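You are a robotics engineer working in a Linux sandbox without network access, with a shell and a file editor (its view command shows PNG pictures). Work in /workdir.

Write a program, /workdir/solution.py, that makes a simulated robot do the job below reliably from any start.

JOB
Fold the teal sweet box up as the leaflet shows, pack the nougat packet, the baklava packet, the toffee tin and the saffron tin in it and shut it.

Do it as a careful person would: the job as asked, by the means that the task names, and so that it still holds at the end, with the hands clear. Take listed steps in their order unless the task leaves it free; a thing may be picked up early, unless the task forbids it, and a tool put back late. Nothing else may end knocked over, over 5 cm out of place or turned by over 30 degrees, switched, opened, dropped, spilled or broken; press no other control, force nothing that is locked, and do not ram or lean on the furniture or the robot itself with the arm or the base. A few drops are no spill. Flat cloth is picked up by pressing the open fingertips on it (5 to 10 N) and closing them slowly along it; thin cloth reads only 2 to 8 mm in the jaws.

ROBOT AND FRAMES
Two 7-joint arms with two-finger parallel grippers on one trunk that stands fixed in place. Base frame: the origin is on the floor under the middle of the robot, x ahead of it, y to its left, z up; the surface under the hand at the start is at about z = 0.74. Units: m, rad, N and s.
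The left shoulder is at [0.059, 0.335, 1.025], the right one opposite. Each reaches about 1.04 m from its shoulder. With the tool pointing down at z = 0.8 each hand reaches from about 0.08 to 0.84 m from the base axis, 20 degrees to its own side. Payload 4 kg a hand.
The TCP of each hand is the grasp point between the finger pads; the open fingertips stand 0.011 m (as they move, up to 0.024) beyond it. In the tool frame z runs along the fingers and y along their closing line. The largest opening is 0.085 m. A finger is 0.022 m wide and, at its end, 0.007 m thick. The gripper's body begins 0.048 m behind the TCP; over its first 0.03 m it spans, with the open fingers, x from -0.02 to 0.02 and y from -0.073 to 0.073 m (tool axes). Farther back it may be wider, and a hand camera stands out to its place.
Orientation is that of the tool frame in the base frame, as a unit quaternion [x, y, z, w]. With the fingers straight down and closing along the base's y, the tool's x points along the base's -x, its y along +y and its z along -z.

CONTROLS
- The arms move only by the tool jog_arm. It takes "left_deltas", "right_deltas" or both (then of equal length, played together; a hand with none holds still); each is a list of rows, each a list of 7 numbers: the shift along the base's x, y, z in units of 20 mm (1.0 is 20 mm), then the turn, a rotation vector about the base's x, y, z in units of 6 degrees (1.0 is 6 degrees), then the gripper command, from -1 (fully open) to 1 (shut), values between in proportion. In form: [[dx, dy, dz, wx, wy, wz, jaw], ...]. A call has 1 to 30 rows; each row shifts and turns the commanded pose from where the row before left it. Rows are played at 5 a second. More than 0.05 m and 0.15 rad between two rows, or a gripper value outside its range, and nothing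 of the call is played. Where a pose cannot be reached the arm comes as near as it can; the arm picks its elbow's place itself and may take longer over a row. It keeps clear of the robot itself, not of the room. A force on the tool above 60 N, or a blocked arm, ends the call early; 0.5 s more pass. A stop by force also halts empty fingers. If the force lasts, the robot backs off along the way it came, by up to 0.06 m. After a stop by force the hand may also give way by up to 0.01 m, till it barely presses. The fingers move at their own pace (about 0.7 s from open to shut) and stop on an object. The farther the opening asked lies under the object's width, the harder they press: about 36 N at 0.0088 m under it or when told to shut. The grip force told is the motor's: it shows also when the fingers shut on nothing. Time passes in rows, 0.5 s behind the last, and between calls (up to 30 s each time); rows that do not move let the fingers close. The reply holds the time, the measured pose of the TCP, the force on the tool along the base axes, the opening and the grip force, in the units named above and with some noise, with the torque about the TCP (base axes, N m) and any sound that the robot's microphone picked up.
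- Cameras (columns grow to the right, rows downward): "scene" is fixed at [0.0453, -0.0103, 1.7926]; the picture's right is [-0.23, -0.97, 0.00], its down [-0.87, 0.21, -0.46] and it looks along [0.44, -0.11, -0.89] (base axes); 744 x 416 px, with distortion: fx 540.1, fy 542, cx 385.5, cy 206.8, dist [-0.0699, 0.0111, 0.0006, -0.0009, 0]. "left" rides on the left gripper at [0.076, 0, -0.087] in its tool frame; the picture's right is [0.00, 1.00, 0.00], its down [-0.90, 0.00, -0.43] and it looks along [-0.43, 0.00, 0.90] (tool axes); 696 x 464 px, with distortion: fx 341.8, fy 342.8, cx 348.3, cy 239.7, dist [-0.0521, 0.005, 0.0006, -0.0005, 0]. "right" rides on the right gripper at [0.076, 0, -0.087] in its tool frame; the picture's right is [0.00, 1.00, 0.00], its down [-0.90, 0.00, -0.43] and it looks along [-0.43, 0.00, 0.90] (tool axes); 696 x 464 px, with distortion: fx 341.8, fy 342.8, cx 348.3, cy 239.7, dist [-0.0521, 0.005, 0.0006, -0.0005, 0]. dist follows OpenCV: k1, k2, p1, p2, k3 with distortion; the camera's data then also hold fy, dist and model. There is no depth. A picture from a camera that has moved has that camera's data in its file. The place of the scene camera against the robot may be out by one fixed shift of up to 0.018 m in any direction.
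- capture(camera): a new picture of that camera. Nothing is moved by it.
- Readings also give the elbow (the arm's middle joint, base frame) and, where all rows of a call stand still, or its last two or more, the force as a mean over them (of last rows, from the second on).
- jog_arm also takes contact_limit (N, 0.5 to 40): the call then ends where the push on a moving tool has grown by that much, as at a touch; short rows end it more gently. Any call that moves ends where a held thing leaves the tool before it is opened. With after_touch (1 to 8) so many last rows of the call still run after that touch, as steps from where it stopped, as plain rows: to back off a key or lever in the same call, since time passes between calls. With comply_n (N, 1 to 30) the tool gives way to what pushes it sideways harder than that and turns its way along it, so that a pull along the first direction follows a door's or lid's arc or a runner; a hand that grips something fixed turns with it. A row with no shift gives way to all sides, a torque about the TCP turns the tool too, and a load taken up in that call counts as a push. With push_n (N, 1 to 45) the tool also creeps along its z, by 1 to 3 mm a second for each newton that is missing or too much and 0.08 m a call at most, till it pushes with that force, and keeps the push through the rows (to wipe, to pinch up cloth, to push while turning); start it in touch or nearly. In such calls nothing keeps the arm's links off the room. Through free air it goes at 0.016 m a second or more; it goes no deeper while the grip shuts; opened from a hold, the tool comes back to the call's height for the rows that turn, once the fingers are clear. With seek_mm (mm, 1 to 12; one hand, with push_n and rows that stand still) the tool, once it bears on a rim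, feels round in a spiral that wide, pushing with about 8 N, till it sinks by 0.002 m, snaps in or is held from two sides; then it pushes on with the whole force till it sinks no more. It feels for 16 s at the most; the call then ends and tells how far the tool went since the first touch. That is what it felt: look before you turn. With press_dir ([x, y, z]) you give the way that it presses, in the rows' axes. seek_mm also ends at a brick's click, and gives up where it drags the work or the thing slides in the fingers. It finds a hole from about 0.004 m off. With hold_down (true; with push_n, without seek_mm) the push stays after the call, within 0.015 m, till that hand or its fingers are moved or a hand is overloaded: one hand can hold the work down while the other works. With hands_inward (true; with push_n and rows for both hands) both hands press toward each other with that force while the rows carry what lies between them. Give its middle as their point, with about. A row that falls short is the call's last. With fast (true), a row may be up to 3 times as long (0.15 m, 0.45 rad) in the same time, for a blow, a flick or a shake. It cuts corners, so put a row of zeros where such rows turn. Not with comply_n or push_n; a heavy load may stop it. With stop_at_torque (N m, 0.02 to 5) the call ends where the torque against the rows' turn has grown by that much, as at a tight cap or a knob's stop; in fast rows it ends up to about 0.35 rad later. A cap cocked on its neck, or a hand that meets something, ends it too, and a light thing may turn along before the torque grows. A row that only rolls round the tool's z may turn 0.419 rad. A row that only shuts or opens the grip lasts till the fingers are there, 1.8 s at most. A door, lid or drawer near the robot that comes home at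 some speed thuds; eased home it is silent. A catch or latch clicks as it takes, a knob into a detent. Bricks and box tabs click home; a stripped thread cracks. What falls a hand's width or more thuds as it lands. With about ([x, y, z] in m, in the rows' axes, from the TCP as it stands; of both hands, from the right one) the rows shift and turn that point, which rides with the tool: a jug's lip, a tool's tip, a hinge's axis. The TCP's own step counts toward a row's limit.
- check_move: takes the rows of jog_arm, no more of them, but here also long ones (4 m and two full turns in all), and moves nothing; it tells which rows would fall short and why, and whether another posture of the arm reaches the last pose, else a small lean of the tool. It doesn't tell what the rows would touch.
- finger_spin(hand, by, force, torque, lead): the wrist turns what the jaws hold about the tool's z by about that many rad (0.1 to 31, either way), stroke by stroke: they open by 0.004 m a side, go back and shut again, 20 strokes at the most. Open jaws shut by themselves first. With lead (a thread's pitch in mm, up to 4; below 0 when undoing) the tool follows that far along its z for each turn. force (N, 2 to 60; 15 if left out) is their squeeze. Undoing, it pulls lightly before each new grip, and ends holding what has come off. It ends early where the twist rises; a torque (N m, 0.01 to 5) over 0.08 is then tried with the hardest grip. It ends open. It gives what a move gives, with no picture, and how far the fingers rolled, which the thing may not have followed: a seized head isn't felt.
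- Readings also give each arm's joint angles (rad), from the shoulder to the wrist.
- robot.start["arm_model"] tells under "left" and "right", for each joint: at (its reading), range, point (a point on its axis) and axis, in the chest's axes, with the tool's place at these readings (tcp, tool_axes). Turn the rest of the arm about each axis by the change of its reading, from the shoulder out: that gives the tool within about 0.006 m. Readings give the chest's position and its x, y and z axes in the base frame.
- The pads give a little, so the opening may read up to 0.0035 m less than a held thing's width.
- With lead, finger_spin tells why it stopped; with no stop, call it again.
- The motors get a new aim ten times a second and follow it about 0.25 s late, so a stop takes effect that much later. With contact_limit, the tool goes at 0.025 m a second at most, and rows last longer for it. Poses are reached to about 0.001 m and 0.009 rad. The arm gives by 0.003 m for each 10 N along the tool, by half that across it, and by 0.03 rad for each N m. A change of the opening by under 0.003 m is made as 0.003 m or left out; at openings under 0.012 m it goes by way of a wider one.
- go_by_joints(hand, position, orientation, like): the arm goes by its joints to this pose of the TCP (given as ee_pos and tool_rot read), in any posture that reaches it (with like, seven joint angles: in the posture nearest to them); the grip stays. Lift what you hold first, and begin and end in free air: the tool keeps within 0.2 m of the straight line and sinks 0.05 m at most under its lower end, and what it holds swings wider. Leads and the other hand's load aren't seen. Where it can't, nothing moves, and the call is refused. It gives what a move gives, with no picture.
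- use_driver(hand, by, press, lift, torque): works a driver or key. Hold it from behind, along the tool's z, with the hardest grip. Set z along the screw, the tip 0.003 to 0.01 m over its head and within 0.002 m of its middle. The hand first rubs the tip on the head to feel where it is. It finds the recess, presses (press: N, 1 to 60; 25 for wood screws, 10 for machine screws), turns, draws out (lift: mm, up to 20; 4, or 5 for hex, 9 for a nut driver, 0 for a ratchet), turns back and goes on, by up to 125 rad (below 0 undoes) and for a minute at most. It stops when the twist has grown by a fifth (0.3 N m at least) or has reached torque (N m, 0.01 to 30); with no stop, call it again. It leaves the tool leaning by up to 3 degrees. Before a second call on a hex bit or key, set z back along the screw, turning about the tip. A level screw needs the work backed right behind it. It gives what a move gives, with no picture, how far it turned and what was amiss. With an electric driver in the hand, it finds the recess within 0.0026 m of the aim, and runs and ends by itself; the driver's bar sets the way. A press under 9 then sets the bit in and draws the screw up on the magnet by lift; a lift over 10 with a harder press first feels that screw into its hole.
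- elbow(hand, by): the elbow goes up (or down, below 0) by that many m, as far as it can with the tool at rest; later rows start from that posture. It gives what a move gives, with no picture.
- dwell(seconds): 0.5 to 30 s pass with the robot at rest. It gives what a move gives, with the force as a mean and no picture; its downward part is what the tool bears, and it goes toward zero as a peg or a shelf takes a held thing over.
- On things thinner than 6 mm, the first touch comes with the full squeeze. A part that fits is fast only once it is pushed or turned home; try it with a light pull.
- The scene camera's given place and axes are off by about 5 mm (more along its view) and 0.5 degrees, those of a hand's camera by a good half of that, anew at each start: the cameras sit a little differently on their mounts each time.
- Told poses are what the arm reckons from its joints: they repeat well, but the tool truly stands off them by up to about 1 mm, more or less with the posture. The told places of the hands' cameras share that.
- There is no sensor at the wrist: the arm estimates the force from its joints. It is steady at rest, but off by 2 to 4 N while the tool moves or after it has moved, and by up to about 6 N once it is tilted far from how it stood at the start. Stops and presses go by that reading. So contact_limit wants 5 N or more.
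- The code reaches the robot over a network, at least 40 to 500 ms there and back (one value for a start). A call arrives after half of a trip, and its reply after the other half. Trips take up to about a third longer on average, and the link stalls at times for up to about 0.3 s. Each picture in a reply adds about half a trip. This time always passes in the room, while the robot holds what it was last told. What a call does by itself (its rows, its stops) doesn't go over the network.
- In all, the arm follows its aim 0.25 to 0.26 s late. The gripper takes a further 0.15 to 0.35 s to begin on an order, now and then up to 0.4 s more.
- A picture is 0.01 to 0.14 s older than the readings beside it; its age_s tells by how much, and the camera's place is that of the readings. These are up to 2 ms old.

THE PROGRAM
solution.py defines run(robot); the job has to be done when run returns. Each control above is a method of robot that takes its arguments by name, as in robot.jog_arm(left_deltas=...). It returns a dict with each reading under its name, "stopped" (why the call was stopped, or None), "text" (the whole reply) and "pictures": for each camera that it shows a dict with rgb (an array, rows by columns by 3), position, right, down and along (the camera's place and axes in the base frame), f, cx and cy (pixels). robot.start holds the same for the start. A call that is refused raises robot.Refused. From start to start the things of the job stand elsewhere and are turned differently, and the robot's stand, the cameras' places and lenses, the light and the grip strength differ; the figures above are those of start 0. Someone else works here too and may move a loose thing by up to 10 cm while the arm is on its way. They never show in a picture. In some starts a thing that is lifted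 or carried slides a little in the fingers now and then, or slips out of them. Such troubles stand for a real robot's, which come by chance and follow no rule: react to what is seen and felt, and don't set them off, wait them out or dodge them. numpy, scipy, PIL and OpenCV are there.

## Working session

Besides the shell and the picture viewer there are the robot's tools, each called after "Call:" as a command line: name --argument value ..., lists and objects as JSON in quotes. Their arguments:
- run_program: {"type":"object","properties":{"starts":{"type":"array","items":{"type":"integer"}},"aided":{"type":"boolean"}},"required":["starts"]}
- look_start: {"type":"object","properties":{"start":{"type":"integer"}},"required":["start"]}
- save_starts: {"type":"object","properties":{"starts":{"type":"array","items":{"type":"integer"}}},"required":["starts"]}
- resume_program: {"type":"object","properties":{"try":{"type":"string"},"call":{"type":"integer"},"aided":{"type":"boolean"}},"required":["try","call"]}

Start 0 reads:
clock: 0.0
left_ee_pos: [0.5028, 0.2077, 0.9905]
left_tool_rot: [-0.002, 1.0, 0.0, 0.002]
left_ft_force: [0.0, 0.0, 0.0]
left_ft_torque: [0.01, -0.02, -0.01]
left_finger_gap: 0.0852
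left_gripper_force: 0.0
left_joint angles: [-0.162, 0.489, -0.667, 1.515, 0.314, 1.244, 2.59]
left_elbow: [0.25, 0.3679, 1.3979]
right_ee_pos: [0.4893, -0.2378, 1.0705]
right_tool_rot: [0.002, 1.0, -0.001, 0.002]
right_ft_force: [-0.1, 0.0, 0.4]
right_ft_torque: [-0.01, -0.01, -0.01]
right_finger_gap: 0.0852
right_gripper_force: 0.1
right_joint angles: [-0.48, 0.548, -1.189, 1.384, 0.508, 1.538, 2.468]
right_elbow: [0.2459, -0.437, 1.387]
chest position: [-0.0001, -0.0001, 1.0249]
chest axes: [[1.0, 0.0004, 0.0], [-0.0004, 1.0, 0.0], [0.0, 0.0, 1.0]]
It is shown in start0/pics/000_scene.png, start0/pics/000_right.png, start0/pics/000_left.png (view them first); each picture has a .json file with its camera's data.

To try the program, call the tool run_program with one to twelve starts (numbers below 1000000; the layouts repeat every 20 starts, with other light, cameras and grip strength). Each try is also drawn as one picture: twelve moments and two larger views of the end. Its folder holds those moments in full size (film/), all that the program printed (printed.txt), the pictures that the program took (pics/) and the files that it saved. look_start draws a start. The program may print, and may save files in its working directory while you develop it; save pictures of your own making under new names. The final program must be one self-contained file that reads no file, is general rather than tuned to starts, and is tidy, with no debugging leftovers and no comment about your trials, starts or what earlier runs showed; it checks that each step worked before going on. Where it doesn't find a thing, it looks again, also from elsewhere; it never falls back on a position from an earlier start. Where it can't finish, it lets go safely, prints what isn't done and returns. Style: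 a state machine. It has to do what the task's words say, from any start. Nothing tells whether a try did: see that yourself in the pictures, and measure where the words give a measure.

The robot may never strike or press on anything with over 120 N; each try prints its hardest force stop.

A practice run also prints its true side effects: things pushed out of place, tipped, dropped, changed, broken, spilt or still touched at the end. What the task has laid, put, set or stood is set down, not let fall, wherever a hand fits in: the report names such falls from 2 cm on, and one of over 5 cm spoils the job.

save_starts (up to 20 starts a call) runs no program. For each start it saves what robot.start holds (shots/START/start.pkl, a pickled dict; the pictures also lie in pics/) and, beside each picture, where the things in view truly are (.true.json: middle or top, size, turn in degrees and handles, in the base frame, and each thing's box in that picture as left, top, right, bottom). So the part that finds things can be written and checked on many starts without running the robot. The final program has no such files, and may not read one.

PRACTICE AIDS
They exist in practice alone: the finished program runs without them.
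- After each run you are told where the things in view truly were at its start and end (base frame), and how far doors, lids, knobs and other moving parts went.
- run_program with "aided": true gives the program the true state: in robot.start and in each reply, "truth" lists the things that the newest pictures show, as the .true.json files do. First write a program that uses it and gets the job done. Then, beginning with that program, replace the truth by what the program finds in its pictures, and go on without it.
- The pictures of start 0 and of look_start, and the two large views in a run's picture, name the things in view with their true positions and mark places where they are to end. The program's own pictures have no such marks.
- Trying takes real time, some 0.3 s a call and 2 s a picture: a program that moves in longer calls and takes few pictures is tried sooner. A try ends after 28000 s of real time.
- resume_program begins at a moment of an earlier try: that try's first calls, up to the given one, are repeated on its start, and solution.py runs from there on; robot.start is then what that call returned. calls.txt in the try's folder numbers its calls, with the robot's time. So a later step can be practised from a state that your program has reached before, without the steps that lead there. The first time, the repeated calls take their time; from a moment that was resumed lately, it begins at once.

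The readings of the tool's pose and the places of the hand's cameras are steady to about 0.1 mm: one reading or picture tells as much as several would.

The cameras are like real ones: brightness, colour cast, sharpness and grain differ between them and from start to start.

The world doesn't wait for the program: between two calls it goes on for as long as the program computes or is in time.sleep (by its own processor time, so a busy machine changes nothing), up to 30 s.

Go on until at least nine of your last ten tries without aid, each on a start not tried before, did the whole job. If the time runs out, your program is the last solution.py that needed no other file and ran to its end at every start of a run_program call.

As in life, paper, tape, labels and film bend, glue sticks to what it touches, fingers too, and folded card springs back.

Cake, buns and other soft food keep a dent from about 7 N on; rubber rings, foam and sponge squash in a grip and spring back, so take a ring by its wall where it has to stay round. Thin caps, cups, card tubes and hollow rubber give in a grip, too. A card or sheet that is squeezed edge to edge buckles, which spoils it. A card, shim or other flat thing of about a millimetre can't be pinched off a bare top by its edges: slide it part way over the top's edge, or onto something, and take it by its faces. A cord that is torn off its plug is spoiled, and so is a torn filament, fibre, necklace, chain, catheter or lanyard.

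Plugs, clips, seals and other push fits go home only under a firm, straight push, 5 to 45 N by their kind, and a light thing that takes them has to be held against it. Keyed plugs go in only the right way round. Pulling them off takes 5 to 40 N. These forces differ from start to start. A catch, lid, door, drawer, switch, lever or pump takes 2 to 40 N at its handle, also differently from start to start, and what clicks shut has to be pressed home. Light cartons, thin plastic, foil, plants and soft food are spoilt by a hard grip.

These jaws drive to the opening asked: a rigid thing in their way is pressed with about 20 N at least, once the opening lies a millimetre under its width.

```bash
cd /workdir; ls -laR . | head -50; cat start0/pics/*.json; nproc; free -g; python3 -c "import cv2, numpy, scipy; print(cv2.__version__, numpy.__version__, scipy.__version__)"
```

```text
.:
total 16
drwxr-xr-x  4 agent agent 4096 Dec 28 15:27 .
drwxr-xr-x 22 root  root  4096 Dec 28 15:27 ..
drwxr-xr-x  2 agent agent 4096 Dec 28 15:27 pics
drwxr-xr-x  3 agent agent 4096 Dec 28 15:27 start0

./pics:
total 8
drwxr-xr-x 2 agent agent 4096 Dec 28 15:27 .
drwxr-xr-x 4 agent agent 4096 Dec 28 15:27 ..

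./start0:
total 12
drwxr-xr-x 3 agent agent 4096 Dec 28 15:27 .
drwxr-xr-x 4 agent agent 4096 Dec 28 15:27 ..
drwxr-xr-x 2 agent agent 4096 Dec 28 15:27 pics

./start0/pics:
total 1456
drwxr-xr-x 2 agent agent   4096 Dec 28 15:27 .
drwxr-xr-x 3 agent agent   4096 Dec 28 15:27 ..
-rw-r--r-- 1 agent agent    267 Jan  1  1970 000_left.json
-rw-r--r-- 1 agent agent 423697 Jan  1  1970 000_left.png
-rw-r--r-- 1 agent agent    275 Jan  1  1970 000_right.json
-rw-r--r-- 1 agent agent 490733 Jan  1  1970 000_right.png
-rw-r--r-- 1 agent agent    279 Jan  1  1970 000_scene.json
-rw-r--r-- 1 agent agent 552773 Jan  1  1970 000_scene.png
{"position": [0.4258, 0.2074, 1.0767], "right": [-0.0036, 1.0, 0.0016], "down": [0.9, 0.0025, 0.4358], "along": [0.4358, 0.0031, -0.9], "f": 341.8, "cx": 348.3, "cy": 239.7, "fy": 342.8, "dist": [-0.0521, 0.005, 0.0006, -0.0005, 0], "model": "radial", "age_s": 0.039}{"position": [0.4125, -0.2367, 1.1576], "right": [0.0031, 1.0, -0.0015], "down": [0.9002, -0.0022, 0.4356], "along": [0.4356, -0.0027, -0.9002], "f": 341.8, "cx": 348.3, "cy": 239.7, "fy": 342.8, "dist": [-0.0521, 0.005, 0.0006, -0.0005, 0], "model": "radial", "age_s": 0.04}{"position": [0.0453, -0.0103, 1.7926], "right": [-0.2335, -0.9724, 0.0], "down": [-0.8658, 0.2079, -0.4553], "along": [0.4427, -0.1063, -0.8904], "f": 540.1, "cx": 385.5, "cy": 206.8, "fy": 542.0, "dist": [-0.0699, 0.0111, 0.0006, -0.0009, 0], "model": "radial", "age_s": 0.093}2
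               total        used        free      shared  buff/cache   available
Mem:               3           0           3           0           0           3
Swap:              0           0           0
4.12.0 2.3.5 1.16.1
```

View /workdir/start0/pics/000_scene.png

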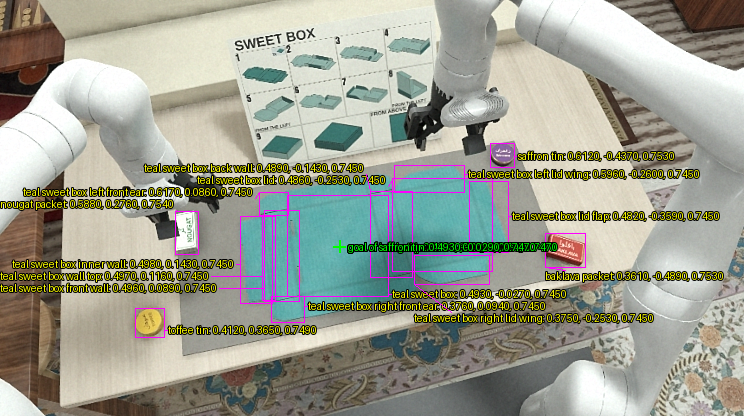

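View /workdir/start0/pics/000_right.png

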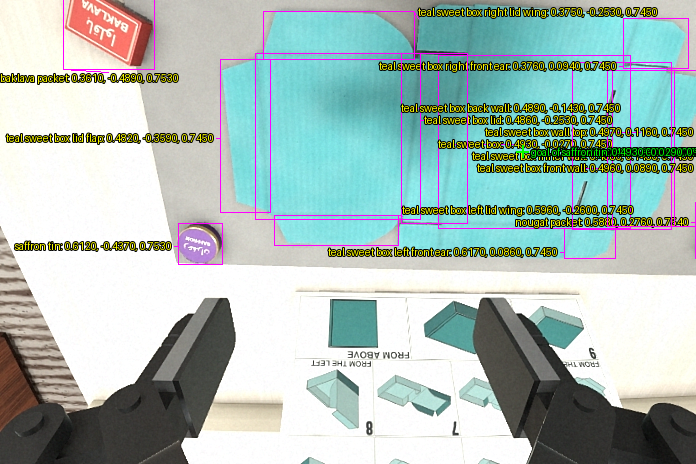

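View /workdir/start0/pics/000_left.png

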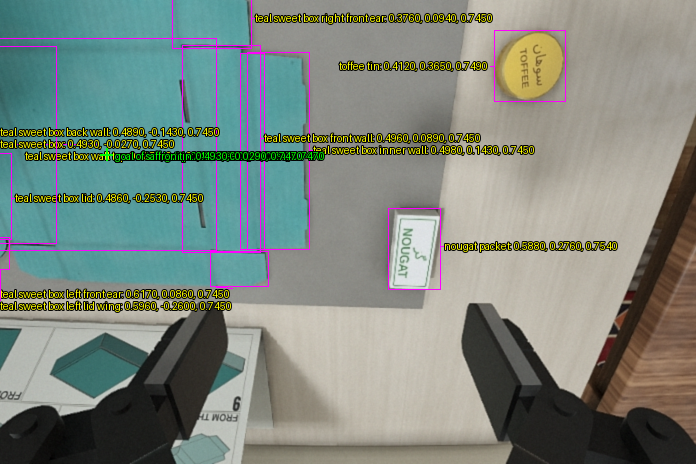

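Call:
save_starts --starts '[0,1,2,3,4,5,6,7,8,9,10,11,12,13,14,15,16,17,18,19]'

```text
shots/0: start.pkl, pics/000_scene.true.json, pics/000_right.true.json, pics/000_left.true.json
shots/1: start.pkl, pics/000_scene.true.json, pics/000_right.true.json, pics/000_left.true.json
shots/2: start.pkl, pics/000_scene.true.json, pics/000_right.true.json, pics/000_left.true.json
shots/3: start.pkl, pics/000_scene.true.json, pics/000_right.true.json, pics/000_left.true.json
shots/4: start.pkl, pics/000_scene.true.json, pics/000_right.true.json, pics/000_left.true.json
shots/5: start.pkl, pics/000_scene.true.json, pics/000_right.true.json, pics/000_left.true.json
shots/6: start.pkl, pics/000_scene.true.json, pics/000_right.true.json, pics/000_left.true.json
shots/7: start.pkl, pics/000_scene.true.json, pics/000_right.true.json, pics/000_left.true.json
shots/8: start.pkl, pics/000_scene.true.json, pics/000_right.true.json, pics/000_left.true.json
shots/9: start.pkl, pics/000_scene.true.json, pics/000_right.true.json, pics/000_left.true.json
shots/10: start.pkl, pics/000_scene.true.json, pics/000_right.true.json, pics/000_left.true.json
shots/11: start.pkl, pics/000_scene.true.json, pics/000_right.true.json, pics/000_left.true.json
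shots/12: start.pkl, pics/000_scene.true.json, pics/000_right.true.json, pics/000_left.true.json
shots/13: start.pkl, pics/000_scene.true.json, pics/000_right.true.json, pics/000_left.true.json
shots/14: start.pkl, pics/000_scene.true.json, pics/000_right.true.json, pics/000_left.true.json
shots/15: start.pkl, pics/000_scene.true.json, pics/000_right.true.json, pics/000_left.true.json
shots/16: start.pkl, pics/000_scene.true.json, pics/000_right.true.json, pics/000_left.true.json
shots/17: start.pkl, pics/000_scene.true.json, pics/000_right.true.json, pics/000_left.true.json
shots/18: start.pkl, pics/000_scene.true.json, pics/000_right.true.json, pics/000_left.true.json
shots/19: start.pkl, pics/000_scene.true.json, pics/000_right.true.json, pics/000_left.true.json
```

```bash
cd /workdir; ls shots/0 shots/0/pics; cat shots/0/pics/000_scene.true.json; python3 -c "
import pickle
s=pickle.load(open('shots/0/start.pkl','rb'))
for k,v in s.items():
    if k!='pictures': print(k, v)
for k,v in s['pictures'].items():
    print(k,{a:(b if a!='rgb' else b.shape) for a,b in v.items()})
"
```

```text
shots/0:
pics
start.pkl

shots/0/pics:
000_left.json
000_left.png
000_left.true.json
000_right.json
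000_right.png
000_right.true.json
000_scene.json
000_scene.png
000_scene.true.json
{"time_s": 0.0, "things": [{"name": "teal sweet box", "centre": [0.493, -0.027, 0.745], "size": [0.193, 0.183, 0.003], "yaw": 178.0, "tilt": 0, "foot_top_z": [0.744, 0.747], "box": [287, 195, 388, 296]}, {"name": "nougat packet", "centre": [0.588, 0.276, 0.754], "size": [0.085, 0.042, 0.02], "yaw": -2.0, "tilt": 0, "foot_top_z": [0.744, 0.764], "box": [175, 211, 198, 254]}, {"name": "teal sweet box inside", "top": [0.493, -0.029, 0.747], "size": [0.166, 0.146], "yaw": 178.0}, {"name": "baklava packet", "centre": [0.361, -0.489, 0.753], "size": [0.075, 0.046, 0.02], "yaw": -121.0, "tilt": 4, "foot_top_z": [0.74, 0.766], "box": [545, 233, 585, 267]}, {"name": "toffee tin", "centre": [0.412, 0.365, 0.749], "size": [0.052, 0.052, 0.019], "yaw": 15.0, "tilt": 0, "foot_top_z": [0.74, 0.759], "box": [135, 308, 164, 337]}, {"name": "saffron tin", "centre": [0.612, -0.437, 0.753], "size": [0.052, 0.052, 0.019], "yaw": -107.0, "tilt": 0, "foot_top_z": [0.744, 0.763], "box": [490, 143, 514, 167]}, {"name": "teal sweet box inner wall", "centre": [0.498, 0.143, 0.745], "handles": [[0.498, 0.158, 0.745]], "moves": "turns", "axis": [1.0, -0.03, 0.0], "pivot": [0.497, 0.119, 0.745], "now": 0.0, "shut_open": [90.0, 0.0], "box": [240, 216, 272, 303]}, {"name": "teal sweet box wall top", "centre": [0.497, 0.116, 0.745], "moves": "turns", "axis": [1.0, -0.03, 0.0], "pivot": [0.497, 0.112, 0.745], "now": -0.0, "shut_open": [90.0, 0.0], "box": [262, 216, 275, 300]}, {"name": "teal sweet box front wall", "centre": [0.496, 0.089, 0.745], "moves": "turns", "axis": [1.0, -0.03, 0.0], "pivot": [0.495, 0.064, 0.745], "now": -0.0, "shut_open": [90.0, 0.0], "box": [264, 210, 299, 301]}, {"name": "teal sweet box left front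 ear", "centre": [0.617, 0.086, 0.745], "handles": [[0.608, 0.11, 0.745]], "moves": "turns", "axis": [1.0, -0.03, 0.0], "pivot": [0.617, 0.057, 0.745], "now": -0.0, "shut_open": [90.0, 0.0], "box": [259, 192, 288, 215]}, {"name": "teal sweet box right front ear", "centre": [0.376, 0.094, 0.745], "handles": [[0.381, 0.117, 0.745]], "moves": "turns", "axis": [1.0, -0.03, 0.0], "pivot": [0.374, 0.065, 0.745], "now": -0.0, "shut_open": [90.0, 0.0], "box": [271, 296, 304, 322]}, {"name": "teal sweet box lid", "centre": [0.486, -0.253, 0.745], "moves": "turns", "axis": [-1.0, 0.03, 0.0], "pivot": [0.488, -0.167, 0.745], "now": 0.0, "shut_open": [90.0, 0.0], "box": [392, 178, 492, 271]}, {"name": "teal sweet box back wall", "centre": [0.489, -0.143, 0.745], "moves": "turns", "axis": [-1.0, 0.03, 0.0], "pivot": [0.49, -0.119, 0.745], "now": -0.0, "shut_open": [90.0, 0.0], "box": [370, 191, 412, 277]}, {"name": "teal sweet box left lid wing", "centre": [0.596, -0.26, 0.745], "handles": [[0.609, -0.271, 0.745]], "moves": "turns", "axis": [-0.03, -1.0, 0.0], "pivot": [0.578, -0.256, 0.745], "now": 0.0, "shut_open": [90.0, 0.0], "box": [394, 165, 464, 192]}, {"name": "teal sweet box right lid wing", "centre": [0.375, -0.253, 0.745], "handles": [[0.361, -0.264, 0.745]], "moves": "turns", "axis": [0.03, 1.0, 0.0], "pivot": [0.394, -0.251, 0.745], "now": 0.0, "shut_open": [90.0, 0.0], "box": [414, 255, 489, 284]}, {"name": "teal sweet box lid flap", "centre": [0.482, -0.359, 0.745], "handles": [[0.482, -0.372, 0.745]], "moves": "turns", "axis": [-1.0, 0.03, 0.0], "pivot": [0.483, -0.34, 0.745], "now": 0.0, "shut_open": [90.0, 0.0], "box": [469, 181, 508, 252]}]}stopped None
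text clock: 0.0
left_ee_pos: [0.5028, 0.2077, 0.9905]
left_tool_rot: [-0.002, 1.0, 0.0, 0.002]
left_ft_force: [0.0, 0.0, 0.0]
left_ft_torque: [0.01, -0.02, -0.01]
left_finger_gap: 0.0852
left_gripper_force: 0.0
left_joint angles: [-0.162, 0.489, -0.667, 1.515, 0.314, 1.244, 2.59]
left_elbow: [0.25, 0.3679, 1.3979]
right_ee_pos: [0.4893, -0.2378, 1.0705]
right_tool_rot: [0.002, 1.0, -0.001, 0.002]
right_ft_force: [-0.1, 0.0, 0.4]
right_ft_torque: [-0.01, -0.01, -0.01]
right_finger_gap: 0.0852
right_gripper_force: 0.1
right_joint angles: [-0.48, 0.548, -1.189, 1.384, 0.508, 1.538, 2.468]
right_elbow: [0.2459, -0.437, 1.387]
chest position: [-0.0001, -0.0001, 1.0249]
chest axes: [[1.0, 0.0004, 0.0], [-0.0004, 1.0, 0.0], [0.0, 0.0, 1.0]]
clock 0.0
left_ee_pos [0.5028, 0.2077, 0.9905]
left_tool_rot [-0.002, 1.0, 0.0, 0.002]
left_ft_force [0.0, 0.0, 0.0]
left_ft_torque [0.01, -0.02, -0.01]
left_finger_gap 0.0852
left_gripper_force 0.0
left_joint angles [-0.162, 0.489, -0.667, 1.515, 0.314, 1.244, 2.59]
left_elbow [0.25, 0.3679, 1.3979]
right_ee_pos [0.4893, -0.2378, 1.0705]
right_tool_rot [0.002, 1.0, -0.001, 0.002]
right_ft_force [-0.1, 0.0, 0.4]
right_ft_torque [-0.01, -0.01, -0.01]
right_finger_gap 0.0852
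right_gripper_force 0.1
right_joint angles [-0.48, 0.548, -1.189, 1.384, 0.508, 1.538, 2.468]
right_elbow [0.2459, -0.437, 1.387]
chest position [-0.0001, -0.0001, 1.0249]
chest axes [[1.0, 0.0004, 0.0], [-0.0004, 1.0, 0.0], [0.0, 0.0, 1.0]]
arm_model {'left': {'at': [-0.16301, 0.48817, -0.66759, 1.51495, 0.31398, 1.24407, 2.59094], 'range': [[-3.05433, 3.05433], [-2.19911, 2.19911], [-3.05433, 3.05433], [0.03491, 2.53073], [-3.05433, 3.05433], [-2.04204, 2.04204], [-3.05433, 3.05433]], 'point': [[0.06, 0.33, -0.1284], [0.0591, 0.3353, 0.0], [0.1555, 0.3576, 0.1858], [0.2502, 0.3681, 0.3735], [0.4163, 0.2598, 0.3089], [0.502, 0.2074, 0.2752], [0.5024, 0.2074, 0.1077]], 'axis': [[0.0, 0.0, -1.0], [-0.1623, 0.9867, 0.0], [0.4628, 0.0761, 0.8832], [0.412, 0.8637, -0.2904], [0.8095, -0.4932, -0.3186], [0.5211, 0.8535, 0.0025], [0.0034, 0.0008, -1.0]], 'slides': [False, False, False, False, False, False, False], 'tcp': [0.5029, 0.2075, -0.0343], 'tool_axes': [[-1.0, -0.0026, -0.0034], [-0.0026, 1.0, 0.0008], [0.0034, 0.0008, -1.0]]}, 'right': {'at': [-0.47962, 0.54786, -1.18944, 1.38422, 0.50859, 1.53746, 2.46755], 'range': [[-3.05433, 3.05433], [-2.19911, 2.19911], [-3.05433, 3.05433], [0.03491, 2.53073], [-3.05433, 3.05433], [-2.04204, 2.04204], [-3.05433, 3.05433]], 'point': [[0.06, -0.33, -0.1284], [0.0575, -0.3348, 0.0], [0.1518, -0.391, 0.1796], [0.2456, -0.4371, 0.3623], [0.4055, -0.3033, 0.3586], [0.4884, -0.2375, 0.3552], [0.4889, -0.2377, 0.1878]], 'axis': [[0.0, 0.0, 1.0], [0.4614, 0.8872, 0.0], [-0.4621, 0.2403, -0.8537], [-0.5312, 0.6958, 0.4834], [-0.7835, -0.6205, 0.0322], [-0.6209, 0.7838, -0.0038], [-0.0033, 0.0023, 1.0]], 'slides': [False, False, False, False, False, False, False], 'tcp': [0.4893, -0.238, 0.0457], 'tool_axes': [[-1.0, 0.0041, -0.0033], [0.0041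, 1.0, -0.0023], [0.0033, -0.0023, -1.0]]}}
scene {'position': array([ 0.0453, -0.0103,  1.7926]), 'right': array([-0.2335, -0.9724,  0.    ]), 'down': array([-0.8658,  0.2079, -0.4553]), 'along': array([ 0.4427, -0.1063, -0.8904]), 'f': 540.1, 'cx': 385.5, 'cy': 206.8, 'fy': 542.0, 'dist': array([-0.0699,  0.0111,  0.0006, -0.0009,  0.    ]), 'model': 'radial', 'age_s': 0.093, 'rgb': (416, 744, 3)}
right {'position': array([ 0.4125, -0.2367,  1.1576]), 'right': array([ 0.0031,  1.    , -0.0015]), 'down': array([ 0.9002, -0.0022,  0.4356]), 'along': array([ 0.4356, -0.0027, -0.9002]), 'f': 341.8, 'cx': 348.3, 'cy': 239.7, 'fy': 342.8, 'dist': array([-0.0521,  0.005 ,  0.0006, -0.0005,  0.    ]), 'model': 'radial', 'age_s': 0.04, 'rgb': (464, 696, 3)}
left {'position': array([0.4258, 0.2074, 1.0767]), 'right': array([-0.0036,  1.    ,  0.0016]), 'down': array([0.9   , 0.0025, 0.4358]), 'along': array([ 0.4358,  0.0031, -0.9   ]), 'f': 341.8, 'cx': 348.3, 'cy': 239.7, 'fy': 342.8, 'dist': array([-0.0521,  0.005 ,  0.0006, -0.0005,  0.    ]), 'model': 'radial', 'age_s': 0.039, 'rgb': (464, 696, 3)}
```

```bash
cd /workdir; mkdir -p tmp; python3 -c "
import cv2, numpy as np
ims=[cv2.imread(f'shots/{i}/pics/000_scene.png') for i in range(20)]
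print([im.shape for im in ims])
ims=[cv2.resize(im,(620,347)) for im in ims]
for i,im in enumerate(ims): cv2.putText(im,str(i),(5,25),0,1,(0,0,255),2)
for p in range(2):
    sub=ims[p*10:p*10+10]+[np.zeros_like(ims[0])]*2
    cv2.imwrite(f'tmp/m{p}.png',np.vstack([np.hstack(sub[r*3:r*3+3]) for r in range(4)]))
im=cv2.imread('shots/0/pics/000_scene.png')
cv2.imwrite('tmp/a.png',cv2.resize(im[0:200,220:460],None,fx=6,fy=6,interpolation=cv2.INTER_CUBIC))
"
```

```text
[(416, 744, 3), (416, 744, 3), (416, 744, 3), (416, 744, 3), (416, 744, 3), (416, 744, 3), (416, 744, 3), (416, 744, 3), (416, 744, 3), (416, 744, 3), (416, 744, 3), (416, 744, 3), (416, 744, 3), (416, 744, 3), (416, 744, 3), (416, 744, 3), (416, 744, 3), (416, 744, 3), (416, 744, 3), (416, 744, 3)]
```

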